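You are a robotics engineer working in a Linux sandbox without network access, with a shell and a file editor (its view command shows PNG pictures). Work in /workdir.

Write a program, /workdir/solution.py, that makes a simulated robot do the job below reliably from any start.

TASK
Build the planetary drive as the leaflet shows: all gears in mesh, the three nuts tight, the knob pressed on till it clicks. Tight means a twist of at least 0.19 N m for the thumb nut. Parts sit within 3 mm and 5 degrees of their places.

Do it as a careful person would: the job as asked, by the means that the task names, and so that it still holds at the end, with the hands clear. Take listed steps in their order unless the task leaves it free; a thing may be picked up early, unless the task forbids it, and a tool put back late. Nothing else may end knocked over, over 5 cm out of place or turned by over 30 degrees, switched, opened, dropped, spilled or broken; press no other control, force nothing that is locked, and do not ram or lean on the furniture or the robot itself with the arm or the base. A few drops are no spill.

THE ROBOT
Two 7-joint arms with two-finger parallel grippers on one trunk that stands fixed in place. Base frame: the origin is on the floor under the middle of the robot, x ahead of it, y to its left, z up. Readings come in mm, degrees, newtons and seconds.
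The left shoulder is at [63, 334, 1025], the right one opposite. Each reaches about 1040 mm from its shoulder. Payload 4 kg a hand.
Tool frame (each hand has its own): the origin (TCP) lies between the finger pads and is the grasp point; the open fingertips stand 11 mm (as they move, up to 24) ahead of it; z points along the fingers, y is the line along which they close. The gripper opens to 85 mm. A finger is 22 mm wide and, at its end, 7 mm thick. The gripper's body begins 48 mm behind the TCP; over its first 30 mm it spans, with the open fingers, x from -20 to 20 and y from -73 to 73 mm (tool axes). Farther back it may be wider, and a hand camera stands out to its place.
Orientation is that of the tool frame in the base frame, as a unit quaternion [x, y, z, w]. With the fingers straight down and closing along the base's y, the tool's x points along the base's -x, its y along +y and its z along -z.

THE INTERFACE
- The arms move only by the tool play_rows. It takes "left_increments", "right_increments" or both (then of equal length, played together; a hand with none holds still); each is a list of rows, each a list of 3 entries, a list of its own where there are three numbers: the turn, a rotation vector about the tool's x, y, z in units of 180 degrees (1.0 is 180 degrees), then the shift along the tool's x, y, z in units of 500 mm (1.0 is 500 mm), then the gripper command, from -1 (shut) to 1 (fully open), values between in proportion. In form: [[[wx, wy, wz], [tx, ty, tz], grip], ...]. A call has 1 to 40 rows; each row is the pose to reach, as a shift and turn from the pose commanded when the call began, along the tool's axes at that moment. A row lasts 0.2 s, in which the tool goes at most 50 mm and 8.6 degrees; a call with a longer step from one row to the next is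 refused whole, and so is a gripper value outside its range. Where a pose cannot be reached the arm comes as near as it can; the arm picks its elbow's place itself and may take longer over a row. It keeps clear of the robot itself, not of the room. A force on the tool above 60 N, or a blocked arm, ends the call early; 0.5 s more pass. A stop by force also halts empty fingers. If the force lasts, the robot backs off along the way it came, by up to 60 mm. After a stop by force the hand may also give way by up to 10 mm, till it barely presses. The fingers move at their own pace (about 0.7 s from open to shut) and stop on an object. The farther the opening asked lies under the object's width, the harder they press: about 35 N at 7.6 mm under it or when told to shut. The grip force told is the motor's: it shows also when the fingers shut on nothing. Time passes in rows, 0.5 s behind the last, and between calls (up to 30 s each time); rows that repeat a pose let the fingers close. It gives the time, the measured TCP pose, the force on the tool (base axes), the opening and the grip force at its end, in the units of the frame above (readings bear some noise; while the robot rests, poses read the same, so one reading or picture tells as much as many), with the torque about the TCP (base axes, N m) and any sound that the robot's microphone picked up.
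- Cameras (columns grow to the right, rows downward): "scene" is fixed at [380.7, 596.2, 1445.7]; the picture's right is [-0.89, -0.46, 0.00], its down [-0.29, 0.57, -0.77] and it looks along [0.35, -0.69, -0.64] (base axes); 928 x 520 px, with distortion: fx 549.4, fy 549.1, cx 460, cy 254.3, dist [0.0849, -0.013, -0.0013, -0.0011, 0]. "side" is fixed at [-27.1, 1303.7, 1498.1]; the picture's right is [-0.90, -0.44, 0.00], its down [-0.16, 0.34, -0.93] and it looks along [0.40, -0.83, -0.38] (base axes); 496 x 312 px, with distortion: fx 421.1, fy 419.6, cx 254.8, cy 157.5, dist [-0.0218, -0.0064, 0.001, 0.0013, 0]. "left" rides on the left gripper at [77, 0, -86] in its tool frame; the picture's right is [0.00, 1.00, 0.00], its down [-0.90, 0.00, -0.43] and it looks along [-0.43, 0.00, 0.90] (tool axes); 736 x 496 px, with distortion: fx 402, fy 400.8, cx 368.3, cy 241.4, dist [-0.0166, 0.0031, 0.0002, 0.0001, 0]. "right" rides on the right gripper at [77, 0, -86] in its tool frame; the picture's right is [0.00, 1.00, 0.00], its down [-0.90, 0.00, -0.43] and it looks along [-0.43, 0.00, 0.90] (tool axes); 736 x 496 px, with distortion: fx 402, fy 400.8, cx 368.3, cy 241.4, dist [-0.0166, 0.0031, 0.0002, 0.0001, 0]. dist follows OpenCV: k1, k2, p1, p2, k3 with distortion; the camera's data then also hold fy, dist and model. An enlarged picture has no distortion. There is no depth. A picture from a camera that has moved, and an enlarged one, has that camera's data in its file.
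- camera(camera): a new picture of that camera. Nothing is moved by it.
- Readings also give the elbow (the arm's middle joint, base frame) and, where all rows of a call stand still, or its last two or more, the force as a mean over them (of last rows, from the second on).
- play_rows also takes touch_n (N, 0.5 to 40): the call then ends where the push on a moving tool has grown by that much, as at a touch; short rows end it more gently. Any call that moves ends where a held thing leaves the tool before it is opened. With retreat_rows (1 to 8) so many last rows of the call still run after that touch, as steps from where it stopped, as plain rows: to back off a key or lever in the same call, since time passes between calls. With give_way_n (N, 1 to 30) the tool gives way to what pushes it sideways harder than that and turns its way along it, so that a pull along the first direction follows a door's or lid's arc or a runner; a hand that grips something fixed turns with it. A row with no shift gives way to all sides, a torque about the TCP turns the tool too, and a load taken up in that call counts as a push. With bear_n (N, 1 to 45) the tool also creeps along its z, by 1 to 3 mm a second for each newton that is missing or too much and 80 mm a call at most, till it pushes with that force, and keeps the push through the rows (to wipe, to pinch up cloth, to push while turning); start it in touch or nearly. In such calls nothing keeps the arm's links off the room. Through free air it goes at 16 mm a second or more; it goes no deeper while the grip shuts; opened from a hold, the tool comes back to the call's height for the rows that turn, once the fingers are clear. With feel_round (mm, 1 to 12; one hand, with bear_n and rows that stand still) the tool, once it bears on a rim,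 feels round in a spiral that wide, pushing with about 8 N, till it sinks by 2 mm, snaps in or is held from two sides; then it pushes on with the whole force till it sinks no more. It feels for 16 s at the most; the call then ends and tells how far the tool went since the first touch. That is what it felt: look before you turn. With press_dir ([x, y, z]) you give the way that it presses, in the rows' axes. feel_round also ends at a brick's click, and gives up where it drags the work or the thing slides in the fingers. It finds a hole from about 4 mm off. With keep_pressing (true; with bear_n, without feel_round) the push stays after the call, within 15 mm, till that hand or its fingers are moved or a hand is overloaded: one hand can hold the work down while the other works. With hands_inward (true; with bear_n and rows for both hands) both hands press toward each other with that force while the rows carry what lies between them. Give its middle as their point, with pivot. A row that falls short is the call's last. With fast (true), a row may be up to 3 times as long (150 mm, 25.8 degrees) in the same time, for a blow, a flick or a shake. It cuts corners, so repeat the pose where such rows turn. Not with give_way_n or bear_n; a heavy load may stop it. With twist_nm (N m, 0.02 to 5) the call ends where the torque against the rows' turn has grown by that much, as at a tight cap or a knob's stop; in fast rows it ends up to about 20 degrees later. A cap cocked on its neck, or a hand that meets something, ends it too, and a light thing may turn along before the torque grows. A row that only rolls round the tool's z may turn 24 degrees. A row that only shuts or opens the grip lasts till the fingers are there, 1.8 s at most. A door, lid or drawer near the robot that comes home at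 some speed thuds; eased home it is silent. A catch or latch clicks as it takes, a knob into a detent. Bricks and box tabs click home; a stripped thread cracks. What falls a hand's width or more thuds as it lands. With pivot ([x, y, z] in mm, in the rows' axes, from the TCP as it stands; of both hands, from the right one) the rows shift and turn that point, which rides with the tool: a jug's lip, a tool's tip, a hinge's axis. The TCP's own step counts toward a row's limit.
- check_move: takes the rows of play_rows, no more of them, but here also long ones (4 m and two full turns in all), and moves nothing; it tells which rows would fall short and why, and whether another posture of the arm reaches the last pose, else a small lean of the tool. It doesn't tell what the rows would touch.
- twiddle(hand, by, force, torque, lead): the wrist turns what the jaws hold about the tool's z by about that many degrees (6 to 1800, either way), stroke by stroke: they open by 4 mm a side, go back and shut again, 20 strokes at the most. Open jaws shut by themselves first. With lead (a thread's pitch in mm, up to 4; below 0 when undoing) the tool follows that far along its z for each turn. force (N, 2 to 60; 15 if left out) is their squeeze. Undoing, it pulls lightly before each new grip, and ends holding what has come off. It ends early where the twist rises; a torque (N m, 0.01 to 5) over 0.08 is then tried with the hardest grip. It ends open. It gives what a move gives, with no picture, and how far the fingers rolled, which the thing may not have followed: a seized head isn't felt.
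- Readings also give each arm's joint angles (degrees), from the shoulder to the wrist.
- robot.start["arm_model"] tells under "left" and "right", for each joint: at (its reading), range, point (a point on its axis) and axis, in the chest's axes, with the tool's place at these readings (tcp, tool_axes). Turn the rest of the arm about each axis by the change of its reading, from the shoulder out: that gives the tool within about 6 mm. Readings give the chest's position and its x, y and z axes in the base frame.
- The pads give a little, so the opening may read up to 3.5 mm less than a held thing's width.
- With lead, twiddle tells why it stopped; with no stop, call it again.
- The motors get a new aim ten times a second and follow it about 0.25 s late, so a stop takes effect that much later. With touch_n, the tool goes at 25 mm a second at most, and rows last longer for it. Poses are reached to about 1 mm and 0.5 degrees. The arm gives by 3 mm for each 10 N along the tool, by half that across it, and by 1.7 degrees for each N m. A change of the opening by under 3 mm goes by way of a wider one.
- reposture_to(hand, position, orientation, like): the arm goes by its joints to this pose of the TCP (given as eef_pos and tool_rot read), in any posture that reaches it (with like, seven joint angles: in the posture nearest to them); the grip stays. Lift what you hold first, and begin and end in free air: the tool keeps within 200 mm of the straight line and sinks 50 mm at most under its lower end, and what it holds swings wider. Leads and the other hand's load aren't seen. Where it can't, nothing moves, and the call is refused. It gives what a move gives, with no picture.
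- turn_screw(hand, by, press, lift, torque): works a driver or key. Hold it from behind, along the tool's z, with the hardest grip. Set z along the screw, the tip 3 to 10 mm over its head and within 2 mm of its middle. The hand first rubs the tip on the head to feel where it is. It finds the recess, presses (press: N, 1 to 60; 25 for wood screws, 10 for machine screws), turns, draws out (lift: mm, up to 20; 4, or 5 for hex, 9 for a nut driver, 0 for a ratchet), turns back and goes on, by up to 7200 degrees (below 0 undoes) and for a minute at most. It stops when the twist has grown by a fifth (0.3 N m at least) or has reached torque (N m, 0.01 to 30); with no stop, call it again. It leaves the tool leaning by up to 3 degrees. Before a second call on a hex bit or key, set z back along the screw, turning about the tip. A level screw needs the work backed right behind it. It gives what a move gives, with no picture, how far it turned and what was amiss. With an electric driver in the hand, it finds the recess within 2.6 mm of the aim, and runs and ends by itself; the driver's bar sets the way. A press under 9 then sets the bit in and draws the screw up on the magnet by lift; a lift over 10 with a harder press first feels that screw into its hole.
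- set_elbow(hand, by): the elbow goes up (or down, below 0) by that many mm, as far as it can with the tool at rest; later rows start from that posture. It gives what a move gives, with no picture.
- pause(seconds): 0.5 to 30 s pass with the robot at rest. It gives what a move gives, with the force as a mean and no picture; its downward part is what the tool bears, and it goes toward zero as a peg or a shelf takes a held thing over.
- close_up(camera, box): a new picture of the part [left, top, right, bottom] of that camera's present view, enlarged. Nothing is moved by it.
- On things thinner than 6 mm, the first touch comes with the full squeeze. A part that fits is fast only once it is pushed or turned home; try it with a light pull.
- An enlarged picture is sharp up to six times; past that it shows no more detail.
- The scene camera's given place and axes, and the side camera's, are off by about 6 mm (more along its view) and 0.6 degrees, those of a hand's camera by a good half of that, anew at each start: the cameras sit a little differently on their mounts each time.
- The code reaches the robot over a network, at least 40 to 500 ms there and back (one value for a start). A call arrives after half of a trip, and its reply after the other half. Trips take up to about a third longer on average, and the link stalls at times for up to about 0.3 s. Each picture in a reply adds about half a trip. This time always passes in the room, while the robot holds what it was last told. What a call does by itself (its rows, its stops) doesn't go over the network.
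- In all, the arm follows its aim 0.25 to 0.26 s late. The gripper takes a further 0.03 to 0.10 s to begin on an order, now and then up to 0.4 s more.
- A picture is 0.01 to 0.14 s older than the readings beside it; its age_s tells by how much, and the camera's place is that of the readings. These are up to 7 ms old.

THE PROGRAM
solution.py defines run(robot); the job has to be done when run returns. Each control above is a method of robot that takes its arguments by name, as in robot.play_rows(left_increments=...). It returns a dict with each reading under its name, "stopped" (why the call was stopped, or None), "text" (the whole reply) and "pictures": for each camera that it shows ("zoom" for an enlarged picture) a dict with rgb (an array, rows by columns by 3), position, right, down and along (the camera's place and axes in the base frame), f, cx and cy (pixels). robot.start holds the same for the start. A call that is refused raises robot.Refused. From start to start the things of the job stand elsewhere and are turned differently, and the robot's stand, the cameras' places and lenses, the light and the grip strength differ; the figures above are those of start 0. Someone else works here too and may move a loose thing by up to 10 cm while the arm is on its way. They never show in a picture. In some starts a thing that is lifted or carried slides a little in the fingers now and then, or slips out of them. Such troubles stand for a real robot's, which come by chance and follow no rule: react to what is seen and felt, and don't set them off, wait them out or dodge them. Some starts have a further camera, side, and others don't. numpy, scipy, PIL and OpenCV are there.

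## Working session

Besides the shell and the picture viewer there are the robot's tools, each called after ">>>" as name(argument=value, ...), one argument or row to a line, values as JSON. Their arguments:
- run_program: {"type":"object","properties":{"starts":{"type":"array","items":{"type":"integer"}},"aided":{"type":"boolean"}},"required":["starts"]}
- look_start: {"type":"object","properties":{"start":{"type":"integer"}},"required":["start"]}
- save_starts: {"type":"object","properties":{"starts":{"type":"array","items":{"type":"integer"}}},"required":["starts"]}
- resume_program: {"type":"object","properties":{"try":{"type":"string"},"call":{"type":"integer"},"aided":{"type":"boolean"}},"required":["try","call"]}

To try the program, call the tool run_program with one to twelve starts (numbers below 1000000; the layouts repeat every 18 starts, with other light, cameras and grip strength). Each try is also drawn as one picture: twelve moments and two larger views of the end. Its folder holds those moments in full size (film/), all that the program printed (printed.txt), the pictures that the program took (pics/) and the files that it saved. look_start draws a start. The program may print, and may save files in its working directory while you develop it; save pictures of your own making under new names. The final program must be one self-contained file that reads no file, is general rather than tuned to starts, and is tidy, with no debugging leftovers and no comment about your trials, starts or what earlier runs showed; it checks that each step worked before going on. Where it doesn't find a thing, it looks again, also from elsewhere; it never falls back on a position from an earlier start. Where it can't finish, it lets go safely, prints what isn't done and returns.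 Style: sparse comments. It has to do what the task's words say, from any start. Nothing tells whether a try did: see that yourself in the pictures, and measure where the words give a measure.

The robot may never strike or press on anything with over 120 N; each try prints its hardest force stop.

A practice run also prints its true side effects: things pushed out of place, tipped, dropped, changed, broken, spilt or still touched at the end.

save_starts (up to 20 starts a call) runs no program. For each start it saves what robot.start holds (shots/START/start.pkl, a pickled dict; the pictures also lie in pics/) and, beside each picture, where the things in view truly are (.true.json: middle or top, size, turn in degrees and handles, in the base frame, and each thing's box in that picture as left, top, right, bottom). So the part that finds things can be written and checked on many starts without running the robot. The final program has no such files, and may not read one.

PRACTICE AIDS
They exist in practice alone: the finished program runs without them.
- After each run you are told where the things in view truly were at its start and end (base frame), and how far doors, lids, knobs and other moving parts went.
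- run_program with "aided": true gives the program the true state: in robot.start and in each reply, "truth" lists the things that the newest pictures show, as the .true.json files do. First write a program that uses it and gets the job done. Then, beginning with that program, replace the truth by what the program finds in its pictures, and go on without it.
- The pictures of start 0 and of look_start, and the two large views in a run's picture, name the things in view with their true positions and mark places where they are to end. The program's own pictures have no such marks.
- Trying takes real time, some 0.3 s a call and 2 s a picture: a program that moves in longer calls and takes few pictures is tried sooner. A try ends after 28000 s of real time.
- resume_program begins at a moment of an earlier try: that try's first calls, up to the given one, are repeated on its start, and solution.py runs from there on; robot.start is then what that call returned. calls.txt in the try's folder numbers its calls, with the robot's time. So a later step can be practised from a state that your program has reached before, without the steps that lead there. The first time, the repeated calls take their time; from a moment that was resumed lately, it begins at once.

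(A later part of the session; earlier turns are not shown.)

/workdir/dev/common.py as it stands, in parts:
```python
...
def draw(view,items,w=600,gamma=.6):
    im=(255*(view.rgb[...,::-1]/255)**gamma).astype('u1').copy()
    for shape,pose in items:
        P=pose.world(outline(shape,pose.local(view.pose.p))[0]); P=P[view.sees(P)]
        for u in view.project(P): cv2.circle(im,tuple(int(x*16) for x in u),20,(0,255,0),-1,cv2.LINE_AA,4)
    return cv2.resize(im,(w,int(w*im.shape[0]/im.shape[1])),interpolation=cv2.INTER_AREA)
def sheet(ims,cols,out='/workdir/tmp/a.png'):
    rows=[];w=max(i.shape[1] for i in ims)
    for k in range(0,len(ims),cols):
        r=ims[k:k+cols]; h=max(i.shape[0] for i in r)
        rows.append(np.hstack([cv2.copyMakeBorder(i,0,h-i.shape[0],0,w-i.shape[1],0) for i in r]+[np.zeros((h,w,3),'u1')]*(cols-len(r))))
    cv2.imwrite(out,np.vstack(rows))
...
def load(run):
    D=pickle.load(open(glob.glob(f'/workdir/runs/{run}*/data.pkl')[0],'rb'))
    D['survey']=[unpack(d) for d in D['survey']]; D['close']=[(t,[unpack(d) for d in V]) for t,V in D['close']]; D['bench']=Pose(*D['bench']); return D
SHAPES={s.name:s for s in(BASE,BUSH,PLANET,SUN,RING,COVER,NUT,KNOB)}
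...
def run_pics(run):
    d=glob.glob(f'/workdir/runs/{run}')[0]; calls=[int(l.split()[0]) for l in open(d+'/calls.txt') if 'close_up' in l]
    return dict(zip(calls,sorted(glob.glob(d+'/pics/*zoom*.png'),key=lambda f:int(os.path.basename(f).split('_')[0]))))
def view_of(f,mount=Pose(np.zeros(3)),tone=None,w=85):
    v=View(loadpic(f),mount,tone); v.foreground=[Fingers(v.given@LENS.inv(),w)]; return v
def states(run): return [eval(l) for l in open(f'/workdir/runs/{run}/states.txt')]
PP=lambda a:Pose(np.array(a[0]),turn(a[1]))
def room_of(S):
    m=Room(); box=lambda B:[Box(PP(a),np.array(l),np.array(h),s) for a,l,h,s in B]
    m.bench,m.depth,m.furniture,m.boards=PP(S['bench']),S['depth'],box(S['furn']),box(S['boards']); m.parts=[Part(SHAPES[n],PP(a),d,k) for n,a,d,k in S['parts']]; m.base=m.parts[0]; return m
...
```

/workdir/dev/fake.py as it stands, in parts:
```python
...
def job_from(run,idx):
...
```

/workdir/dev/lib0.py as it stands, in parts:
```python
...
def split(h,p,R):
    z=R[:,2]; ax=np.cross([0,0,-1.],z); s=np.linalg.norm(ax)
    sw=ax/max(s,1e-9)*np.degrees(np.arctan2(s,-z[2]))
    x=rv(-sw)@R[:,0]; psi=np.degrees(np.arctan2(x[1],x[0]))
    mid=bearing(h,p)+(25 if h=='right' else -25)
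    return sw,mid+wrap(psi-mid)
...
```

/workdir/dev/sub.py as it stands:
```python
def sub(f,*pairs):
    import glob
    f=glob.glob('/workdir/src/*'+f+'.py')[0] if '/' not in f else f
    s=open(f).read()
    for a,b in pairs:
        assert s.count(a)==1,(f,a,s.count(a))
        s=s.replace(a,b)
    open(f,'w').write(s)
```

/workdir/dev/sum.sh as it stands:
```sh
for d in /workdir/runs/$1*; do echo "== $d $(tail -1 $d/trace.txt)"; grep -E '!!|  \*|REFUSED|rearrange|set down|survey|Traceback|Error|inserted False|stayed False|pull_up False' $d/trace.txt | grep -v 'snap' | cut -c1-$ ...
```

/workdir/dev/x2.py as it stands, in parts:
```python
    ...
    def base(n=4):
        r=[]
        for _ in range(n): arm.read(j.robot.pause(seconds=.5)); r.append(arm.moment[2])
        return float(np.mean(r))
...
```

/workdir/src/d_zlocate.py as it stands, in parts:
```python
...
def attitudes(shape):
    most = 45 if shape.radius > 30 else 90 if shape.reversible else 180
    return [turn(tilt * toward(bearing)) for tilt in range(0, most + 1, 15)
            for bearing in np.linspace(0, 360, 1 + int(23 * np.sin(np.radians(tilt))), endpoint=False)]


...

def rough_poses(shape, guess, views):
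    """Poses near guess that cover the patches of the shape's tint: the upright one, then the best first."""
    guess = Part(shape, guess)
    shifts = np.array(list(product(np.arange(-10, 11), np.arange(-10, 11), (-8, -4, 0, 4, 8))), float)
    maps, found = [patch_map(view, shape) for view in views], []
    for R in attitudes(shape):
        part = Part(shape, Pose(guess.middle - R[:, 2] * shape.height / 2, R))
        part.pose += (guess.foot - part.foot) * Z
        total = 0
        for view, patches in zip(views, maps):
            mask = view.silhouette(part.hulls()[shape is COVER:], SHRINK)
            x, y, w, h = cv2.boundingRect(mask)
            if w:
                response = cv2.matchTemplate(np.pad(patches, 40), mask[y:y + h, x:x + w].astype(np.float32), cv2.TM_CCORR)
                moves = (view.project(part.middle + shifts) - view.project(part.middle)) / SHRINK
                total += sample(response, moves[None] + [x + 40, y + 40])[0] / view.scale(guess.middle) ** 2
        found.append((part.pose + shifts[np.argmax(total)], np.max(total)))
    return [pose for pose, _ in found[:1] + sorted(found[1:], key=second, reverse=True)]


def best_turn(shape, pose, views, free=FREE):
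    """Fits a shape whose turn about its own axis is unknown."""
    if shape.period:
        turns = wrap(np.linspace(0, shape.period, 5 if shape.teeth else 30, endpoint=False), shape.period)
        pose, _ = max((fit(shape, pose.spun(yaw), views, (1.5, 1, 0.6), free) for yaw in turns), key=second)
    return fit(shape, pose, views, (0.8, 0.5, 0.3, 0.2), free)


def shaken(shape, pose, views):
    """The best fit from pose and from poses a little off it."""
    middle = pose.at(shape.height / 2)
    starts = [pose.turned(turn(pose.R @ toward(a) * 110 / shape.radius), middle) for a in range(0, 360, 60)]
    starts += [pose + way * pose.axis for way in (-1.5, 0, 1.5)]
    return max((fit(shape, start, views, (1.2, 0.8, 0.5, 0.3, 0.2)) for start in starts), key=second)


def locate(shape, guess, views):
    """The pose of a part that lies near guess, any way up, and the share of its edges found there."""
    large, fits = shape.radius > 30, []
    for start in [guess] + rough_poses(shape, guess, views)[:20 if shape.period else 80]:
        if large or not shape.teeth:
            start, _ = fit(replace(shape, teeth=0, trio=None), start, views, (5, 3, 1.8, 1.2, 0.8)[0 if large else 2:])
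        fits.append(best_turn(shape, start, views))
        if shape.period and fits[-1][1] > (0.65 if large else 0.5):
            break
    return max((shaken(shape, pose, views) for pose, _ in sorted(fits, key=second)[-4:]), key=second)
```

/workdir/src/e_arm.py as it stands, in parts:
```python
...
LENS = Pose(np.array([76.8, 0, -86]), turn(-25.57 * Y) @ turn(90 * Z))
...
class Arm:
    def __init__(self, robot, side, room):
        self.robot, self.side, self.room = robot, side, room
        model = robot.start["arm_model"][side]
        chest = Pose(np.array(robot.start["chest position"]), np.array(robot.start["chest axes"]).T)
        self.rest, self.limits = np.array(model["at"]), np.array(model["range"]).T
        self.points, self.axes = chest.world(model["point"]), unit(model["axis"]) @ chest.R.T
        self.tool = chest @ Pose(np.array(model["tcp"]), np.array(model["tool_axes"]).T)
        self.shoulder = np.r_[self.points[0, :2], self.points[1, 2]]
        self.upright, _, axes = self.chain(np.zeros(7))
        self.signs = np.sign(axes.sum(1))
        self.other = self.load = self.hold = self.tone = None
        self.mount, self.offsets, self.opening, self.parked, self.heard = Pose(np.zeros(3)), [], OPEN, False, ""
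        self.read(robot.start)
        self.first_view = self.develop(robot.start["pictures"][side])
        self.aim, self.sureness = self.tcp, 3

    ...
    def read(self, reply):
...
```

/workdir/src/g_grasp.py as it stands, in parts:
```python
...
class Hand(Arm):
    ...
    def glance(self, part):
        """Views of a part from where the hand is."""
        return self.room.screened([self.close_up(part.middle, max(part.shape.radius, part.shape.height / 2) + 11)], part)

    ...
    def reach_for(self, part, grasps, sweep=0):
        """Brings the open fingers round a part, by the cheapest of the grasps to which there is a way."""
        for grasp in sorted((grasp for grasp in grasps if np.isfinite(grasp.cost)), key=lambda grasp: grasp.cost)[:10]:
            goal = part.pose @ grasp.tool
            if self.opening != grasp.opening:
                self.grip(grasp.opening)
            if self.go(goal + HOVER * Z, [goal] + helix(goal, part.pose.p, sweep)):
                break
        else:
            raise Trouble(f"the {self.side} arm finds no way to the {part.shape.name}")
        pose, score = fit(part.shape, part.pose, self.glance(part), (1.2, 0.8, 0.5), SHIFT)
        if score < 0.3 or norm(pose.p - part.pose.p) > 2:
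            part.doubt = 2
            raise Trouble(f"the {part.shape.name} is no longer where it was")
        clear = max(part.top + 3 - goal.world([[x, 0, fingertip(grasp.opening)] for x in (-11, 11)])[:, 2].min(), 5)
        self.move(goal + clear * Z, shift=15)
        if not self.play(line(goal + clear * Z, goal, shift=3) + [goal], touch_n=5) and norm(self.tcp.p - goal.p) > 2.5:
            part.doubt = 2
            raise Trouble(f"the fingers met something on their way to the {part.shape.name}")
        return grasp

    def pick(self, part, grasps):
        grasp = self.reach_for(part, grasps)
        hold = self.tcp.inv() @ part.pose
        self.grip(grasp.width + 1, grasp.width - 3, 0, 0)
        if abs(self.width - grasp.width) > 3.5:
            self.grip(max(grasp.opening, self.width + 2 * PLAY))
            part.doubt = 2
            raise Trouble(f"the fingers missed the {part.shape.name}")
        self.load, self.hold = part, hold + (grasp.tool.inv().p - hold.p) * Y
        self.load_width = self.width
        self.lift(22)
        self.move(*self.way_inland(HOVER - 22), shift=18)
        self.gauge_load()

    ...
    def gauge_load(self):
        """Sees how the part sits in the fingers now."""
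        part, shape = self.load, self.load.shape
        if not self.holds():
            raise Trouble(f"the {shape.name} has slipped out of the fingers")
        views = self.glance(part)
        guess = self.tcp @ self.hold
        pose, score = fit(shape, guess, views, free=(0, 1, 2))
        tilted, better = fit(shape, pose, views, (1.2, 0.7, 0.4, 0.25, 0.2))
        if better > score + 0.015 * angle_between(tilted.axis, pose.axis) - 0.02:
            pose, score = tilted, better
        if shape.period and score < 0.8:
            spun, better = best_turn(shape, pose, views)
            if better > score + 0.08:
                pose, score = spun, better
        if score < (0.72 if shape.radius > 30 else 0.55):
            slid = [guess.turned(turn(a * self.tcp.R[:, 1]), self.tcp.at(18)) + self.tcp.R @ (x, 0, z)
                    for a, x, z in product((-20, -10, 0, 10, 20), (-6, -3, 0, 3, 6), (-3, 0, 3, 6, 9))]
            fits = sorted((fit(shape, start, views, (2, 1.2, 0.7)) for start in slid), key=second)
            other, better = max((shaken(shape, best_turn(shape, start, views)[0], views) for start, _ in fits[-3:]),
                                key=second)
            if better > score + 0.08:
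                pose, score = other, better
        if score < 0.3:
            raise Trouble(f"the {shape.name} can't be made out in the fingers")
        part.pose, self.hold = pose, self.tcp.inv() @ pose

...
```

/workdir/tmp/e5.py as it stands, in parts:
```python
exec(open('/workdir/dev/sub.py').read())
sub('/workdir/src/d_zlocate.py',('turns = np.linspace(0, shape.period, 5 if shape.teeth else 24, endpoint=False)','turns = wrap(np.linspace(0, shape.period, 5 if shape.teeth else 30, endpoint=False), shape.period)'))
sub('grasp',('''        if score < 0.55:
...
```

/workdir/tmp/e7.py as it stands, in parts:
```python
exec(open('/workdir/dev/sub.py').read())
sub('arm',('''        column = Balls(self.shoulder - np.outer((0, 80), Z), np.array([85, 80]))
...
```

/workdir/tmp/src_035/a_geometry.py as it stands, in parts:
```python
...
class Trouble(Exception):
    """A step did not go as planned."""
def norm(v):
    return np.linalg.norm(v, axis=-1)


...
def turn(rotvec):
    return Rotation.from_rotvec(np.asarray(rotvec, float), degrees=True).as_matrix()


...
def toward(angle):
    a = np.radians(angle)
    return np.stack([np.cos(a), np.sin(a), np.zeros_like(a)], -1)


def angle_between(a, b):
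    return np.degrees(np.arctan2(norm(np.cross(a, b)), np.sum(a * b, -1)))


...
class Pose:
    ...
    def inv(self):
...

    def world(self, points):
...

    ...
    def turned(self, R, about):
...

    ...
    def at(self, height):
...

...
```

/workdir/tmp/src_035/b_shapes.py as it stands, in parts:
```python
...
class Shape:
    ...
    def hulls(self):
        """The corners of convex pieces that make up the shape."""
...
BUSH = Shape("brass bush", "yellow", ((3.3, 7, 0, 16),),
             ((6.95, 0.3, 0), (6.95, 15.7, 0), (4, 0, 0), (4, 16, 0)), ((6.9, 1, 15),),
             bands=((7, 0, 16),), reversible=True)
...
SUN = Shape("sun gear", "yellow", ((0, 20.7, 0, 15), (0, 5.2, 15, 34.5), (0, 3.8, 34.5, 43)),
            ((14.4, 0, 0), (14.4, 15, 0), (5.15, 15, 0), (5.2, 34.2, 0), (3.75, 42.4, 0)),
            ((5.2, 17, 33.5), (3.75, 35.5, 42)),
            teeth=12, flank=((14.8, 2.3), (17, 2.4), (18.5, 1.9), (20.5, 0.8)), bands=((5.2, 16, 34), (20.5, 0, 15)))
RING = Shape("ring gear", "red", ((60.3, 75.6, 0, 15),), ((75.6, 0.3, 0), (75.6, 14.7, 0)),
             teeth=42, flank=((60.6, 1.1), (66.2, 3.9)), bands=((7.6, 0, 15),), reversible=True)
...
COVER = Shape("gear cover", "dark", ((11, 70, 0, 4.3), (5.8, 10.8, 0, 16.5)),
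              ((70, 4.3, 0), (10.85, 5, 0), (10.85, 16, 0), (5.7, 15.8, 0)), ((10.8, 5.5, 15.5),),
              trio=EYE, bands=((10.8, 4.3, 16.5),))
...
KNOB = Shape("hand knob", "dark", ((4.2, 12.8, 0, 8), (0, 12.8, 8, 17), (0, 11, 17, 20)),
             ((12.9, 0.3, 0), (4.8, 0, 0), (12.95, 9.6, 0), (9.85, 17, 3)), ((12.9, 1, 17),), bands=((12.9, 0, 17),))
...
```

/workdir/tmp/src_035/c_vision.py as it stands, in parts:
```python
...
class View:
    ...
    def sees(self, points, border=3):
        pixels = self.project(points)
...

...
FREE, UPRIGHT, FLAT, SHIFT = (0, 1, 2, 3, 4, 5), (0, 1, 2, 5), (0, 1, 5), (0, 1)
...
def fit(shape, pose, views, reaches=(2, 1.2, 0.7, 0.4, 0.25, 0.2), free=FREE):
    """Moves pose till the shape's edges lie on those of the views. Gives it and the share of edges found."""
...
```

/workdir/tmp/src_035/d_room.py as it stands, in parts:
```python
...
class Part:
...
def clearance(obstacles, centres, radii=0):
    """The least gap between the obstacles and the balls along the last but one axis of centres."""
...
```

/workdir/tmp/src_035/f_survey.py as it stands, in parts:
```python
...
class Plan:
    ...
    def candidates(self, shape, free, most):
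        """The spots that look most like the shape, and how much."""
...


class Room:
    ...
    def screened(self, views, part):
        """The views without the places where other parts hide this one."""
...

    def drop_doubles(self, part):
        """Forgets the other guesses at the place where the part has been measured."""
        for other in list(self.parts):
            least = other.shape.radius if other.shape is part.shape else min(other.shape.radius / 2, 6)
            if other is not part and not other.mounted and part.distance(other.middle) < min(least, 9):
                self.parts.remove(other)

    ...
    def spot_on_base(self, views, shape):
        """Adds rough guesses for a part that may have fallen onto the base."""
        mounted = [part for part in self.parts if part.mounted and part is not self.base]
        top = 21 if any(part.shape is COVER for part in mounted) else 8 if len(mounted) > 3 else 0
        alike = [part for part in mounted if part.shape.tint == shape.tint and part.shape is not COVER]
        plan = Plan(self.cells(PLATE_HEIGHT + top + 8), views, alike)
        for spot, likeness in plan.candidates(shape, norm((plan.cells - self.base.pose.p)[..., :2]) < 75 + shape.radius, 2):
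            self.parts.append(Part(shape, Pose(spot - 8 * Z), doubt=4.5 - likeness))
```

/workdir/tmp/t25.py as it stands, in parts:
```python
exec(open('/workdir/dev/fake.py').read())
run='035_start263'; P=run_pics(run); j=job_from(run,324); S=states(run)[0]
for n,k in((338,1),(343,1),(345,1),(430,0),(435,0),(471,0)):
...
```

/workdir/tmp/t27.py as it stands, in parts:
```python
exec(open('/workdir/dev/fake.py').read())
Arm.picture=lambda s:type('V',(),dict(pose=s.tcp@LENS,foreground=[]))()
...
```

```bash
cd /workdir && f(){ echo "== $1"; sed -n "/DROP $2/,\$p" runs/040_start$1/trace.txt | grep -E 'DROP|locate|!!|reach|spot|rearr|make_room|set down|survey' | cut -c1-130 | head -$3; }; f 14 brass 16; f 8 thumb 18; f 13 thumb 16; f 7 thumb 24; f 12 thumb 26
```

```text
== 14
253 c125   * DROP brass bush [-54. -72.  52.] [140. 358. 110.]
257 c127 !! offer the brass bush can't be brought to its place as it is held
271 c136 spot [('bush', 660, -170, 2.7), ('bush', 602, -128, 2.8)]
271 c136 spot base []
284 c144   locate brass bush 2 [ 568.12 -472.39  741.31] tilt 0 0.88
297 c149   reach right brass bush lean 24 world 24 cost 1.26 glance 0.93 ()
341 c172   locate brass bush 2 [ 545.25 -162.16  761.7 ] tilt 68 0.21
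348 c174   locate brass bush 3 [ 544.85 -155.24  760.96] tilt 68 0.12
360 c180 spot []
360 c180 !! carry_out no brass bush lies where one seemed to
376 c189   locate brass bush 2 [ 658.56 -170.34  741.77] tilt 0 0.9
383 c192 !! reach_for the brass bush is no longer where it was
401 c203   locate brass bush 2 [ 658.53 -170.16  740.88] tilt 0 0.89
410 c206 !! reach_for the brass bush is no longer where it was
427 c217   locate brass bush 2 [ 658.56 -170.17  741.15] tilt 0 0.91
436 c220 !! reach_for the brass bush is no longer where it was
== 8
1109 c563   * DROP thumb nut [ -79. -173.   65.] [137. 246. 123.]
1116 c567 !! gauge_load the thumb nut has slipped out of the fingers
1130 c576 spot [(' nut', 653, -285, 2.8)]
1130 c576 spot base [(' nut', 735, -111, 3.5), (' nut', 679, -115, 4.0)]
1141 c584   locate thumb nut 2 [ 729.15 -110.25  811.58] tilt 19 0.66
1141 c584 rearrange
1141 c584 make_room
1156 c588   locate thumb nut 2 [ 672.66 -104.03  827.67] tilt 108 0.13
1165 c590   locate thumb nut 3 [ 682.31 -121.61  837.68] tilt 90 0.11
1180 c596 spot []
1180 c596 !! make_room no thumb nut lies where one seemed to
1197 c605   locate thumb nut 2 [ 731.14 -110.99  810.88] tilt 8 0.47
1197 c605 rearrange
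1208 c608 !! reach_for the thumb nut is no longer where it was
1228 c619   locate thumb nut 2 [ 737.3  -111.19  811.29] tilt 13 0.52
1228 c619 rearrange
1228 c619 make_room
1228 c619 !! make_room the fingers have no room at the thumb nut
== 13
792 c493   * DROP thumb nut [38. -4. 65.] [247. 413. 123.]
796 c495 !! offer the thumb nut can't be brought to its place as it is held
806 c504 spot []
806 c504 spot base [(' nut', 754, -148, 3.5), (' nut', 730, -120, 3.5)]
815 c512   locate thumb nut 2 [ 754.54 -146.89  834.42] tilt 180 0.6
828 c517   locate thumb nut 3 [ 754.64 -146.93  834.38] tilt 180 0.58
828 c517 rearrange
861 c531   reach right thumb nut lean 120 world 60 cost 7.92 glance 0.86 ()
881 c541   set down False
887 c546   locate thumb nut 2 [ 724.83 -115.77  810.6 ] tilt 7 0.57
887 c546 rearrange
887 c546 make_room
887 c546 !! make_room the fingers have no room at the thumb nut
911 c556   locate thumb nut 2 [ 726.15 -120.52  811.86] tilt 15 0.6
920 c559 !! reach_for the thumb nut is no longer where it was
936 c570   locate thumb nut 2 [ 722.38 -117.03  812.28] tilt 16 0.54
== 7
1318 c712   * DROP thumb nut [-34.  -1.  64.] [177. 425. 122.]
1322 c714 !! offer the thumb nut can't be brought to its place as it is held
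1335 c723 spot []
1335 c723 spot base [(' nut', 728, -61, 3.5), (' nut', 694, -55, 3.5)]
1344 c731   locate thumb nut 2 [733.06 -56.35 811.19] tilt 14 0.73
1344 c731 rearrange
1344 c731 make_room
1355 c735   locate thumb nut 2 [694.43 -55.75 820.08] tilt 1 0.7
1364 c739   locate thumb nut 2 [734.1  -57.84 811.11] tilt 18 0.68
1364 c739 rearrange
1364 c739 make_room
1364 c739 rearrange
1382 c744   reach right thumb nut lean 0 world 0 cost 4.99 glance 0.94 ()
1400 c754   set down True
1405 c759   locate thumb nut 2 [733.39 -58.29 811.33] tilt 14 0.65
1405 c759 rearrange
1405 c759 make_room
1405 c759 !! make_room the fingers have no room at the thumb nut
1425 c769   locate thumb nut 2 [729.03 -57.23 813.85] tilt 3 0.57
1436 c774   reach right thumb nut lean 16 world 16 cost 2.74 glance 0.69 ()
1444 c779 !! carry_out the thumb nut doesn't come away
1457 c790   locate thumb nut 2 [733.24 -57.25 811.72] tilt 14 0.6
1486 c804   reach right thumb nut lean 8 world 6 cost 6.01 glance 0.67 ()
1489 c806 !! carry_out the fingers missed the thumb nut
== 12
951 c548   * DROP thumb nut [-22. -52.  63.] [171. 373. 121.]
955 c550 !! offer the thumb nut can't be brought to its place as it is held
965 c559 spot []
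965 c559 spot base [(' nut', 713, -55, 3.5), (' nut', 691, -105, 3.5)]
975 c567   locate thumb nut 2 [706.45 -53.38 812.02] tilt 16 0.54
983 c570 !! reach_for the thumb nut is no longer where it was
998 c581   locate thumb nut 2 [707.1  -51.07 811.83] tilt 18 0.59
1006 c584 !! reach_for the thumb nut is no longer where it was
1021 c595   locate thumb nut 2 [709.82 -50.75 812.06] tilt 13 0.49
1042 c604   locate thumb nut 2 [707.2  -50.33 811.81] tilt 15 0.51
1042 c604 rearrange
1042 c604 make_room
1052 c608   locate thumb nut 2 [ 689.47 -105.7   820.88] tilt 0 0.69
1061 c612   locate thumb nut 2 [707.21 -50.16 811.41] tilt 15 0.55
1061 c612 rearrange
1061 c612 make_room
1061 c612 rearrange
1087 c621   locate thumb nut 2 [ 690.07 -105.59  820.13] tilt 0 0.67
1103 c626   reach right thumb nut lean 0 world 0 cost 5.34 glance 0.79 ()
1121 c636   set down True
1127 c641   locate thumb nut 2 [713.49 -55.4  810.59] tilt 10 0.58
1127 c641 rearrange
1127 c641 make_room
1127 c641 !! make_room the fingers have no room at the thumb nut
1150 c651   locate thumb nut 2 [711.11 -58.41 811.5 ] tilt 17 0.6
1158 c654 !! reach_for the thumb nut is no longer where it was
```

```bash
cd /workdir && f(){ echo "== $1"; sed -n "/DROP $2/,/seated/p" runs/040_start$1/trace.txt | grep -E 'DROP|locate|!!|reach|spot|rearr|set down|survey' | cut -c1-120 | head -$3; }; f 15 ring 14; f 12 ring 22; f 7 ring 22; f 10 thumb 12; f 10 brass 14;  f 10 hand 9; tail -4 runs/040_start10/trace.txt | cut -c1-150; cat runs/040*/trace.txt | grep -E "REPOST|PRESS|END" | cut -c1-170
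```

```text
== 15
943 c465   * DROP ring gear [ 2. 43. 65.] [219. 447. 123.]
948 c469 !! gauge_load the ring gear has slipped out of the fingers
964 c478 spot [('gear', 744, -44, 3.1)]
964 c478 spot base [('gear', 752, -6, 4.1)]
989 c490   locate ring gear 2 [758.5   -7.47 871.45] tilt 41 0.21
1000 c492   locate ring gear 3 [751.36  -3.25 840.69] tilt 15 0.16
1022 c498 spot []
1022 c498 !! carry_out no ring gear lies where one seemed to
1037 c507   locate ring gear 2 [739.01 -42.3  733.37] tilt 7 0.44
1047 c509   locate ring gear 3 [750.66 -47.05 749.07] tilt 21 0.41
1047 c509 rearrange
1047 c509 !! make_room the fingers have no room at the ring gear
1083 c519   locate ring gear 2 [740.1  -48.31 702.93] tilt 5 0.41
1092 c521   locate ring gear 3 [738.23 -44.6  743.64] tilt 6 0.42
== 12
632 c391   * DROP ring gear [ 8. 40. 65.] [198. 466. 123.]
637 c395 !! gauge_load the ring gear has slipped out of the fingers
649 c404 spot [('gear', 715, -23, 3.1)]
649 c404 spot base [('gear', 719, 13, 4.1)]
658 c412   locate ring gear 2 [713.26  15.33 828.02] tilt 24 0.16
669 c414   locate ring gear 3 [713.08   5.31 859.14] tilt 44 0.17
686 c420 spot []
686 c420 !! carry_out no ring gear lies where one seemed to
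705 c430   locate ring gear 2 [723.31 -19.53 755.53] tilt 16 0.41
714 c432   locate ring gear 3 [725.05 -20.78 751.41] tilt 13 0.39
714 c432 rearrange
714 c432 !! make_room the fingers have no room at the ring gear
748 c442   locate ring gear 2 [725.59 -22.57 773.28] tilt 32 0.27
757 c444   locate ring gear 3 [716.41 -14.26 785.27] tilt 43 0.27
774 c450 spot [('gear', 685, 21, 3.0)]
774 c450 !! carry_out no ring gear lies where one seemed to
795 c463   locate ring gear 2 [683.14  20.98 786.46] tilt 29 0.77
799 c465   locate ring gear 3 [683.29  20.83 786.11] tilt 29 0.71
818 c470   reach left ring gear lean 16 world 15 cost 0.88 glance 0.84 ()
== 7
671 c400   * DROP ring gear [ 2. 97. 62.] [221. 520. 120.]
676 c404 !! gauge_load the ring gear has slipped out of the fingers
689 c413 spot [('gear', 740, 49, 2.9)]
689 c413 spot base [('gear', 740, 59, 4.0)]
699 c421   locate ring gear 2 [738.81  51.75 788.91] tilt 18 0.33
708 c423   locate ring gear 3 [737.38  49.03 789.08] tilt 6 0.23
722 c429 spot []
722 c429 !! carry_out no ring gear lies where one seemed to
734 c438   locate ring gear 2 [738.82  51.09 788.37] tilt 31 0.51
742 c440   locate ring gear 3 [735.6   54.44 777.25] tilt 23 0.27
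756 c446 spot [('gear', 736, 57, 2.9)]
756 c446 !! carry_out no ring gear lies where one seemed to
770 c455   locate ring gear 2 [735.67  57.58 784.14] tilt 28 0.76
774 c457   locate ring gear 3 [735.57  57.61 783.99] tilt 28 0.75
793 c462   reach left ring gear lean 16 world 14 cost 0.88 glance 0.81 ()
795 c464 !! carry_out the fingers missed the ring gear
812 c475   locate ring gear 2 [733.34  70.93 777.62] tilt 22 0.74
818 c477   locate ring gear 3 [733.43  71.03 777.77] tilt 22 0.73
833 c482   reach left ring gear lean 16 world 8 cost 0.88 glance 0.83 ()
== 10
826 c493   * DROP thumb nut [ -57. -149.   65.] [157. 268. 123.]
829 c495 !! offer the thumb nut can't be brought to its place as it is held
839 c503 spot [(' nut', 627, 346, 2.5)]
852 c511   locate thumb nut 2 [625.92 346.3  755.45] tilt 179 0.59
860 c513   locate thumb nut 3 [625.74 346.39 755.39] tilt 179 0.62
860 c513 rearrange
876 c518   reach left thumb nut lean -120 world 59 cost 7.2 glance 0.81 ()
895 c528   set down False
901 c533   locate thumb nut 2 [372.03 469.15 761.13] tilt 90 0.65
912 c535   locate thumb nut 3 [372.13 469.13 761.12] tilt 90 0.56
912 c535 rearrange
945 c549   reach left thumb nut lean 72 world 18 cost 3.92 glance 0.87 ()
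== 10
252 c150   * DROP brass bush [-58. -89.  52.] [156. 329. 110.]
256 c152 !! offer the brass bush can't be brought to its place as it is held
269 c161 spot [('gear', 787, 302, 2.6), ('bush', 780, 289, 2.5), ('bush', 794, 286, 2.5)]
269 c161 spot base []
280 c169   locate brass bush 2 [791.51 280.95 759.56] tilt 77 0.3
286 c171   locate brass bush 3 [795.42 293.97 756.5 ] tilt 79 0.21
297 c177 spot [('bush', 618, 336, 2.7)]
297 c177 !! carry_out no brass bush lies where one seemed to
311 c186   locate brass bush 2 [805.64 302.91 755.02] tilt 83 0.3
319 c188   locate brass bush 3 [802.22 305.49 754.33] tilt 91 0.25
332 c194 spot []
332 c194 !! carry_out no brass bush lies where one seemed to
344 c203   locate brass bush 2 [617.27 335.8  741.61] tilt 0 0.78
376 c219   reach left brass bush lean 16 world 16 cost 1.12 glance 0.91 ()
== 10
2022 c984   * DROP hand knob [-43. -29.  67.] [171. 389. 125.]
2026 c986 !! offer the hand knob can't be brought to its place as it is held
2038 c995 spot [('knob', 461, 442, 2.6)]
2038 c995 spot base [('knob', 596, 439, 3.8)]
2048 c1003   locate hand knob 2 [587.41 435.11 815.86] tilt 80 0.37
2054 c1005   locate hand knob 3 [592.7  439.55 824.6 ] tilt 13 0.26
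2065 c1011 spot []
2065 c1011 !! carry_out no hand knob lies where one seemed to
2079 c1020   locate hand knob 2 [464.73 438.6  764.23] tilt 156 0.79
2250 c1106      {'touch_n': 7} STOP [599.4 445.7 859.6] [3.7 1.5 1.6] 25.6
2250 c1106   inserted True [ 1.36  0.76 10.43]
2253 c1108   * play_rows None None OOR
2253 c1108 END 70
2253 c1108 END 70
1214 c683 END 30
1019 c612 END 40
520 c264 END 19
1314 c605 END 46
1974 c966 END 41
1577 c848 END 53
1313 c650 END 45
```

```bash
cd /workdir && python3 - <<'EOF'
import glob,re,numpy as np,collections
np.set_printoptions(precision=1,suppress=True,linewidth=170)
R=collections.defaultdict(list)
for f in sorted(glob.glob('runs/03[135]_*/trace.txt')+glob.glob('runs/040_*/trace.txt')):
    tot=None
    for l in open(f):
        v=lambda:np.array(re.findall(r'\[(.*?)\]',l)[0].split(),float)
        if ' reach ' in l: tot=np.zeros(3); name=l.split()[5]+l.split()[4]; lean=l.split()[7]
        elif '  load' in l and tot is not None: tot+=v()
        elif 'inserted True' in l and tot is not None: R[name].append((f[5:-10].replace('_start','-'),int(lean),round(tot[0],1).item(),round(tot[2],1).item(),round(v()[2],1).item())); tot=None
for k,r in R.items():
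    g=np.array([x[-1] for x in r]); print(k,len(r),np.percentile(g,[0,10,50,90,100]))
    if 'ring' not in k: print('   ',[x for x in r if abs(x[3])>2.5][:14])
EOF
```

```text
bushbrass 94 [-3.1 -1.2 -0.1  0.3  0.8]
    [('031-213', 16, -1.4, 4.4, -0.3), ('031-217', 16, -2.4, 2.8, -1.3), ('031-217', 40, -2.2, 3.6, -2.2), ('033-211', 40, -2.8, 3.8, -3.1), ('033-225', 40, -3.6, 3.4, -1.2), ('033-240', 40, -2.8, 4.4, -2.2), ('035-250', 16, -2.6, 2.9, -1.9), ('040-15', 16, -3.0, 3.6, -1.4)]
gearplanet 93 [0.8 1.  1.3 1.8 2.2]
    [('040-13', 32, 0.9, -4.2, 2.0)]
gearsun 31 [-3.4 -1.9 -0.1  0.8  1.4]
    [('033-241', 16, -3.0, 4.5, -3.4), ('035-263', 16, -2.6, 3.3, -1.1), ('035-264', 16, -2.9, 3.7, -1.9), ('040-13', 16, -1.3, 3.1, -0.7)]
gearring 34 [-0.2  0.   0.3  0.7  0.9]
covergear 30 [-1.  -0.6 -0.2  0.2  0.6]
    []
nutthumb 79 [4.7 5.  5.6 6.3 7.6]
    []
knobhand 26 [-4.1 -0.5  0.1  3.2 10.4]
    [('035-252', 16, 3.6, -4.9, 5.6), ('035-259', 16, 5.3, -6.1, 6.3), ('040-10', 16, 6.0, -9.7, 10.4)]
```

```bash
cd /workdir && cat > tmp/e8.py <<'EOF'
exec(open('/workdir/dev/sub.py').read())
s=open('/workdir/src/g_grasp.py').read()
old=s[s.index("        views = self.glance(part)\n        guess = self.tcp"):s.index("        if score < 0.3:\n            raise Trouble(f\"the {shape.name} can't be made out")]
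sub('grasp',(old,'''        views, guess = self.glance(part), self.tcp @ self.hold

        def merit(found):
            """One view tells little of height and tilt, so a change in them must show clearly."""
            pose, score = found
            rise = (pose.at(shape.height / 2) - guess.at(shape.height / 2))[2]
            return score - min(0.012 * angle_between(pose.axis, guess.axis), 0.08) - max(0.03 * rise, min(-0.015 * rise, 0.08))

        fits = [fit(shape, guess, views, free=free) for free in (FLAT, UPRIGHT)]
        fits.append(fit(shape, fits[-1][0], views, (1.2, 0.7, 0.4, 0.25, 0.2)))
        pose, score = max(fits, key=merit)
        if shape.period and score < 0.8:
            pose, score = max((pose, score), best_turn(shape, pose, views), key=merit)
        if score < (0.72 if shape.radius > 30 else 0.55):
            slid = [guess.turned(turn(a * self.tcp.R[:, 1]), self.tcp.at(18)) + self.tcp.R @ (x, 0, z)
                    for a, x, z in product((-20, -10, 0, 10, 20), (-6, -3, 0, 3, 6), (-3, 0, 3, 6, 9))]
            fits = sorted((fit(shape, start, views, (2, 1.2, 0.7)) for start in slid), key=merit)
            fits = [shaken(shape, best_turn(shape, start, views)[0], views) for start, _ in fits[-3:]]
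            pose, score = max((pose, score + 0.04), *fits, key=merit)
'''))
EOF
python3 tmp/e8.py; cat > tmp/t28.py <<'EOF'
exec(open('/workdir/dev/fake.py').read())
import re,collections
j=job_from('035_start263',324); OUT=collections.defaultdict(list)
for f in sorted(glob.glob('/workdir/runs/03[135]_*/states.txt')+glob.glob('/workdir/runs/040_*/states.txt')):
    run=f.split('/')[-2]; P=run_pics(run); S=states(run)[0]; cur=None
    for l in open(f.replace('states','trace')):
        v=lambda:np.array(re.findall(r'\[(.*?)\]',l)[0].split(),float); w=l.split()
        if ' locate ' in l: loc=v(); tilt=int(w[-2])
        elif 'touch_n' in l: tcp=v()
        elif ' reach ' in l:
            sh=SHAPES[w[4]+' '+w[5]]; k=int(w[3]=='right'); cur=dict(tcp=tcp+S['arms'][k][1],pics=[]) if sh in(BUSH,KNOB,SUN) and tilt<5 else None
        elif '  load' in l and cur: cur['pics'].append((int(w[1][1:]),float(w[-1])))
        elif 'inserted False' in l or 'DROP' in l: cur=None
        elif 'inserted True' in l and cur:
            a=j.arms[k]; a.load=Part(sh,None); a.hold=None
            for n,wd in cur['pics']:
                V=view_of(P[n],PP(S['arms'][k][0]),np.array(S['arms'][k][2]),wd); a.tcp=V.given@LENS.inv(); a.width=a.load_width=wd; a.glance=lambda p:[V]
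                if a.hold is None:
                    a.hold=Pose(cur['tcp'],a.tcp.R).inv()@Pose(loc); a.hold=Pose(a.hold.p*[1,0,1],a.hold.R)
                    if sh is SUN: a.hold=Pose(a.hold.p,(a.tcp.inv()@best_turn(SUN,a.tcp@a.hold,[V],FLAT)[0]).R)
                    h0=a.hold
                a.gauge_load()
            seat=S['parts'][0][1][0][2]+34.5*(sh is KNOB); z=tcp[2]+S['arms'][k][1][2]
            OUT[sh.name].append((v()[2],z+(a.tcp.R@h0.p)[2]-seat,z+(a.tcp.R@a.hold.p)[2]-seat,a.load.pose.tilt)); cur=None
for k,r in OUT.items():
    r=np.array(r); print(k,len(r),'rms old,prior,new,tilt',np.sqrt((r**2).mean(0))); print('   ',r[abs(r[:,:3]).max(1)>2].round(1).tolist())
EOF
timeout 560 python3 tmp/t28.py
```

```text
Traceback (most recent call last):
  File "/workdir/tmp/t28.py", line 17, in <module>
    V=view_of(P[n],PP(S['arms'][k][0]),np.array(S['arms'][k][2]),wd); a.tcp=V.given@LENS.inv(); a.width=a.load_width=wd; a.glance=lambda p:[V]
              ~^^^
KeyError: 91
```

```bash
cd /workdir && sed -i "s/elif 'inserted True' in l and cur:/elif 'inserted True' in l and cur and all(n in P for n,_ in cur['pics']):/" tmp/t28.py && timeout 570 python3 tmp/t28.py
```

```text
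brass bush 91 rms old,prior,new,tilt [0.71 9.19 8.88 0.85]
    [[0.4, 21.8, 20.1, 0.0], [0.1, 30.2, 28.5, 0.0], [-0.3, 3.9, -1.1, 0.8], [-2.2, 1.6, -0.0, 1.2], [0.3, 20.5, 20.5, 0.7], [-3.1, 1.4, 1.4, 0.2], [0.3, 27.1, 26.2, 0.2], [-1.2, 2.7, 1.0, 0.1], [-0.7, 28.1, 26.3, 0.2], [-1.2, 6.7, 4.2, 0.1], [-2.2, 2.7, 0.1, 3.6], [-1.3, 27.1, 27.1, 2.9], [0.8, 3.3, 3.3, 3.3], [0.4, 11.8, 11.8, 0.2], [-0.5, 4.2, 3.4, 0.2], [-0.1, 30.6, 30.1, 0.3], [-0.5, 27.4, 26.7, 0.3], [0.0, 28.2, 28.2, 0.1], [-1.4, 2.9, 1.4, 2.6], [-0.0, 20.7, 19.9, 0.5], [0.2, 20.3, 20.3, 0.1]]
sun gear 30 rms old,prior,new,tilt [1.16 3.57 3.31 0.51]
    [[-2.2, 0.6, 0.8, 1.0], [-0.5, 2.8, 0.5, 0.1], [-0.2, 9.6, 9.2, 0.3], [-1.1, 9.9, 9.1, 0.3], [-3.4, 8.5, 8.0, 1.0], [-2.3, 8.6, 6.7, 0.6], [-0.1, 3.8, 3.8, 0.6], [-1.1, 1.6, -2.3, 0.1], [-1.9, 2.2, 2.2, 1.4], [-1.9, 0.3, -3.8, 0.1], [-0.7, 2.7, -1.7, 0.4]]
hand knob 25 rms old,prior,new,tilt [2.89 1.51 1.39 2.19]
    [[-3.0, -3.6, -2.8, 0.3], [5.6, -0.3, -0.6, 9.4], [0.0, 3.6, 3.5, 0.2], [6.3, -0.4, -0.5, 5.4], [10.4, -2.9, -2.3, 0.5], [-4.1, -3.9, -4.0, 0.4]]
```

```bash
cd /workdir && python3 - <<'EOF'
s=open('tmp/t28.py').read()
s=s.replace("elif 'touch_n' in l:","elif 'touch_n' in l or 'bear_n' in l:").replace("            seat=S","            if sh is KNOB and (a.load.pose.tilt>3 or v()[2]>5): IM.append(draw(V,[(KNOB,a.tcp@h0)],640)[110:330,200:440]); IM.append(draw(V,[(KNOB,a.load.pose)],640)[110:330,200:440]); print(run,fit(KNOB,a.tcp@h0,[V],free=FLAT)[1],fit(KNOB,a.load.pose,[V],(.2,))[1])\n            seat=S").replace("OUT=coll","IM=[]; OUT=coll")+"sheet(IM,6)\n"
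open('tmp/t28.py','w').write(s)
EOF
timeout 570 python3 tmp/t28.py
```

```text
035_start252 0.8106378781743987 0.8381613698315399
035_start259 0.7880477052135297 0.8205771061042771
040_start10 0.7684476942775137 0.8051488758768496
brass bush 91 rms old,prior,new,tilt [0.71 1.28 0.99 0.85]
    [[0.4, 2.2, 0.5, 0.0], [-0.3, 3.9, -1.1, 0.8], [-2.2, 1.6, -0.0, 1.2], [-3.1, 1.4, 1.4, 0.2], [-1.2, 2.7, 1.0, 0.1], [-2.2, 2.7, 0.1, 3.6], [0.8, 3.3, 3.3, 3.3], [0.4, 4.3, 4.3, 0.2], [-0.5, 4.2, 3.4, 0.2], [-0.1, 3.9, 3.4, 0.3], [-1.4, 2.9, 1.4, 2.6]]
sun gear 30 rms old,prior,new,tilt [1.16 1.22 1.41 0.51]
    [[-2.2, 0.6, 0.8, 1.0], [-0.5, 2.8, 0.5, 0.1], [-3.4, 0.5, -0.0, 1.0], [-2.3, -0.5, -2.4, 0.6], [-0.1, 3.8, 3.8, 0.6], [-1.1, 1.6, -2.3, 0.1], [-1.9, 2.2, 2.2, 1.4], [-1.9, 0.3, -3.8, 0.1], [-0.7, 2.7, -1.7, 0.4]]
hand knob 25 rms old,prior,new,tilt [2.89 1.51 1.39 2.19]
    [[-3.0, -3.6, -2.8, 0.3], [5.6, -0.3, -0.6, 9.4], [0.0, 3.6, 3.5, 0.2], [6.3, -0.4, -0.5, 5.4], [10.4, -2.9, -2.3, 0.5], [-4.1, -3.9, -4.0, 0.4]]
```

View /workdir/tmp/a.png

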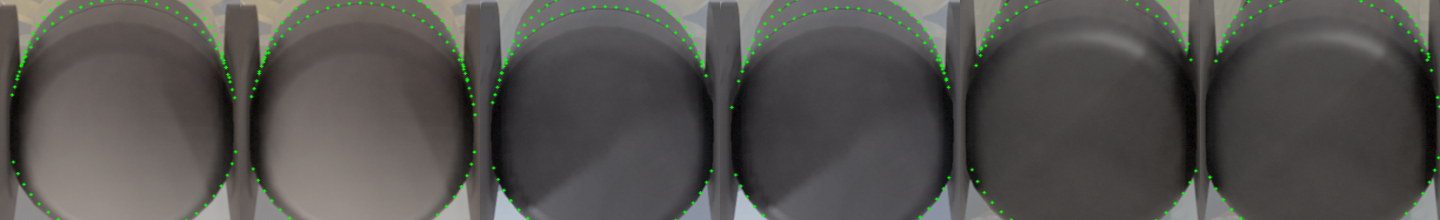

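```bash
cd /workdir && cat > tmp/e9.py <<'EOF'
exec(open('/workdir/dev/sub.py').read())
sub('grasp',
('''        views, guess = self.glance(part), self.tcp @ self.hold
''','''        views, guess, unslid = self.glance(part), self.tcp @ self.hold, self.tcp @ self.first_hold
'''),
('''            rise = (pose.at(shape.height / 2) - guess.at(shape.height / 2))[2]
            return score - min(0.012 * angle_between(pose.axis, guess.axis), 0.08) - max(0.03 * rise, min(-0.015 * rise, 0.08))

        fits = [fit(shape, guess, views, free=free) for free in (FLAT, UPRIGHT)]
''','''            rises = np.array([(pose.at(shape.height / 2) - old.at(shape.height / 2))[2] for old in (guess, unslid)])
            tilts = angle_between(pose.axis, np.array([guess.axis, unslid.axis]))
            doubts = np.minimum(0.012 * tilts, 0.08) + np.maximum(0.03 * rises, np.minimum(-0.015 * rises, 0.08))
            return score - min(doubts[1], (2 * doubts[0] + doubts[1]) / 3)

        fits = [fit(shape, start, views, free=free) for start, free in ((unslid, FLAT), (guess, FLAT), (guess, UPRIGHT))]
'''),
('''        self.load_width = self.width
''','''        self.first_hold, self.load_width = self.hold, self.width
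'''),
('''        pose, score = fit(part.shape, part.pose, self.glance(part), (1.2, 0.8, 0.5), SHIFT)
        if score < 0.3 or norm(pose.p - part.pose.p) > 2:
''','''        views = self.glance(part)
        pose, score = fit(part.shape, part.pose, views, (1.2, 0.8, 0.5), SHIFT)
        in_sight = views[0].sees(np.vstack(part.hulls())).mean() > (0.25 if part.shape.radius > 30 else 0.7)
        if in_sight and (score < 0.3 or norm(pose.p - part.pose.p) > 2):
'''))
sub('arm',('self.other = self.load = self.hold = self.tone = None','self.other = self.load = self.hold = self.first_hold = self.load_width = self.tone = None'))
sub('survey',
('''    def drop_doubles(self, part):''','''    def has_room(self, shape, pose):
        """False if a part at pose would reach into a mounted one."""
        core = pose.world([(r + max(r - 5, bore)) / 2 * toward(a) + (bottom + top) / 2 * Z
                           for (bore, r, bottom, top), a in product(shape.solids, range(0, 360, 20))])
        gaps = clearance([part for part in self.parts if part.mounted], core[:, None])
        return np.mean(gaps < -0.5) < 0.3 and core[:, 2].min() > self.level - 4

    def drop_doubles(self, part):'''),
('''        for spot, likeness in plan.candidates(shape, norm((plan.cells - self.base.pose.p)[..., :2]) < 75 + shape.radius, 2):
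''','''        out = norm((plan.cells - self.base.pose.p)[..., :2])
        for spot, likeness in plan.candidates(shape, (out < 75 + shape.radius) & (out > 13 * covered), 2):
'''),
('''        top = 21 if any(part.shape is COVER for part in mounted) else 8 if len(mounted) > 3 else 0
''','''        covered = any(part.shape is COVER for part in mounted)
        top = 21 if covered else 8 if len(mounted) > 3 else 0
'''))
EOF
python3 tmp/e9.py; sed -i 's/                    h0=a.hold/                    h0=a.first_hold=a.hold/' tmp/t28.py; timeout 500 python3 tmp/t28.py | grep rms; cat > tmp/t29.py <<'EOF'
exec(open('/workdir/dev/fake.py').read())
CASES=[('040_start15',(488,490,492),(752,-6,806)),('040_start15',(505,507,509),(744,-44,741)),('040_start12',(410,412,414),(719,13,806)),('040_start12',(428,430,432),(715,-23,741)),('040_start7',(419,421,423),(740,59,806)),('040_start7',(436,438,440),(740,49,741))]
def setup(run,calls):
    SS=[s for s in states(run) if s['call']<calls[0]]; S=SS[-1]; m=room_of(S); P=run_pics(run)
    k=int([l for l in open(f'/workdir/runs/{run}/trace.txt') if 'inspect' in l and int(l.split()[1][1:])<calls[0]][-1].split()[3]=='right')
    ns=[n for n in sorted(P) if n<=calls[-1]][-len(calls):]
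    return m,[view_of(P[n],PP(S['arms'][k][0]),np.array(S['arms'][k][2])) for n in ns]
if __name__=='__main__':
    IM=[]
    for run,calls,g in CASES:
        m,V=setup(run,calls); p=Part(RING,Pose(np.array(g,float))); t=time.time()
        pose,s=locate(RING,p.pose,m.screened(V[:2],p)); print(run,pose.p,round(pose.tilt),round(s,2),m.has_room(RING,pose),round(time.time()-t,1))
        IM+=[draw(v,[(RING,pose)],300) for v in V[:2]]
    sheet(IM,4)
EOF
python3 tmp/t29.py
```

```text
brass bush 91 rms old,prior,new,tilt [0.71 1.28 0.99 0.86]
sun gear 30 rms old,prior,new,tilt [1.16 1.22 1.27 0.6 ]
hand knob 25 rms old,prior,new,tilt [2.89 1.51 1.4  2.19]
040_start15 [758.44  -4.99 876.22] 39 0.21 True 5.8
040_start15 [737.98 -42.09 732.11] 8 0.44 False 5.4
040_start12 [714.89   4.48 812.26] 26 0.17 True 6.5
040_start12 [723.29 -19.49 755.29] 16 0.4 False 6.0
040_start7 [738.64  51.09 787.58] 19 0.36 True 5.0
040_start7 [738.79  51.13 788.34] 31 0.52 True 5.1
```

View /workdir/tmp/a.png

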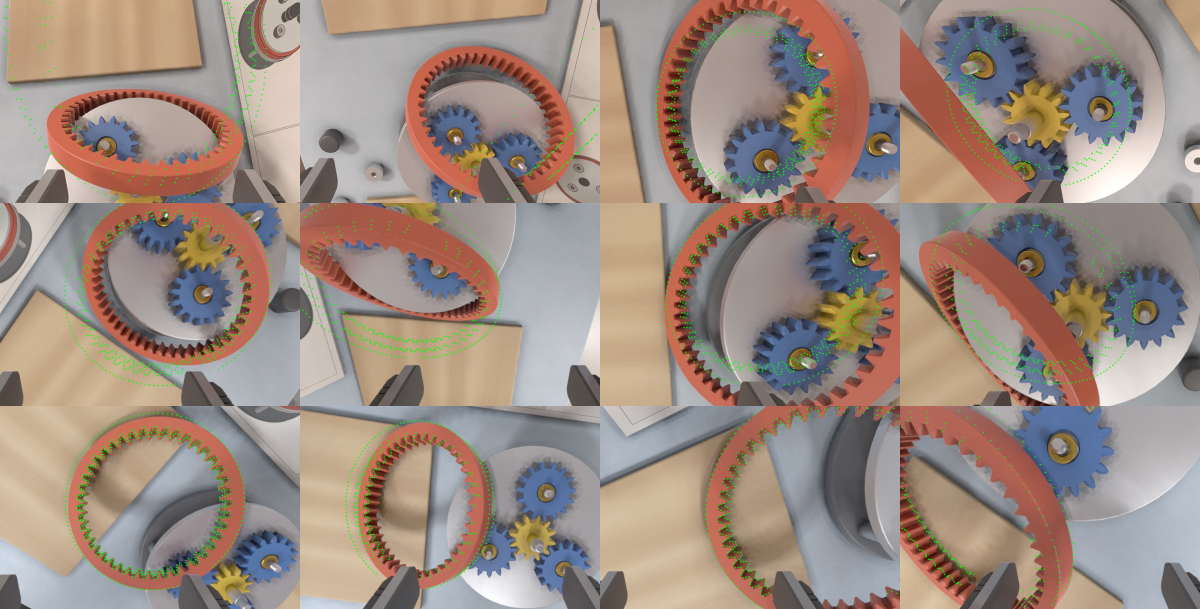

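```bash
cd /workdir && cat > tmp/e10.py <<'EOF'
exec(open('/workdir/dev/sub.py').read())
sub('/workdir/src/d_zlocate.py',
('most = 45 if','most = 60 if'),
('''def rough_poses(shape, guess, views):
    """Poses near guess that cover the patches of the shape's tint: the upright one, then the best first."""
''','''def rough_poses(shape, guess, views, pace=1):
    """Poses within ten paces of guess that cover the patches of the shape's tint, the best first."""
'''),
('np.arange(-10, 11), (-8, -4, 0, 4, 8))), float)','np.arange(-10, 11), np.arange(-10, 11, 2))), float) * pace'),
('np.pad(patches, 40)','np.pad(patches, 60)'),('[x + 40, y + 40]','[x + 60, y + 60]'),
('for pose, _ in found[:1] + sorted(found[1:], key=second, reverse=True)]','for pose, _ in sorted(found, key=second, reverse=True)]'),
('''def best_turn(''','''def likely_poses(shape, guess, views):
    """Yields the poses from which to fit a part. A large one may lie well off the guess, aslant on other things."""
    yield guess
    poses = rough_poses(shape, guess, views)
    yield min(poses, key=lambda pose: pose.tilt)
    if shape.radius > 30:
        yield from poses[:3]
        poses = [guess]
        for pace in (6, 4, 2, 1):
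            poses = rough_poses(shape, poses[0], views, pace)
    yield from poses[:20 if shape.period else 80]


def best_turn('''),
('for start in [guess] + rough_poses(shape, guess, views)[:20 if shape.period else 80]:','for start in likely_poses(shape, guess, views):'),
('(5, 3, 1.8, 1.2, 0.8)[0 if large else 2:]','(5, 4, 3, 1.8, 1.2, 0.8)[0 if large else 3:]'))
EOF
python3 tmp/e10.py; python3 tmp/t29.py; grep -h "locate \(ring\|gear cover\)" runs/03[135]*/trace.txt | awk '{print $4,$NF}' | sort | awk '{if(!($1 in m))m[$1]=$2} END{for(k in m)print k,m[k]}'
```

```text
040_start15 [ 757.68 -111.04  927.53] 59 0.27 True 6.8
040_start15 [738.75 -42.2  731.52] 8 0.43 False 7.3
040_start12 [717.38 -16.52 790.21] 41 0.28 True 8.0
040_start12 [716.52  -4.69 794.22] 45 0.74 True 3.7
040_start7 [738.18  49.77 784.99] 28 0.79 True 0.6
040_start7 [738.8   51.12 788.35] 31 0.51 True 7.5
ring 0.13
gear 0.84
```

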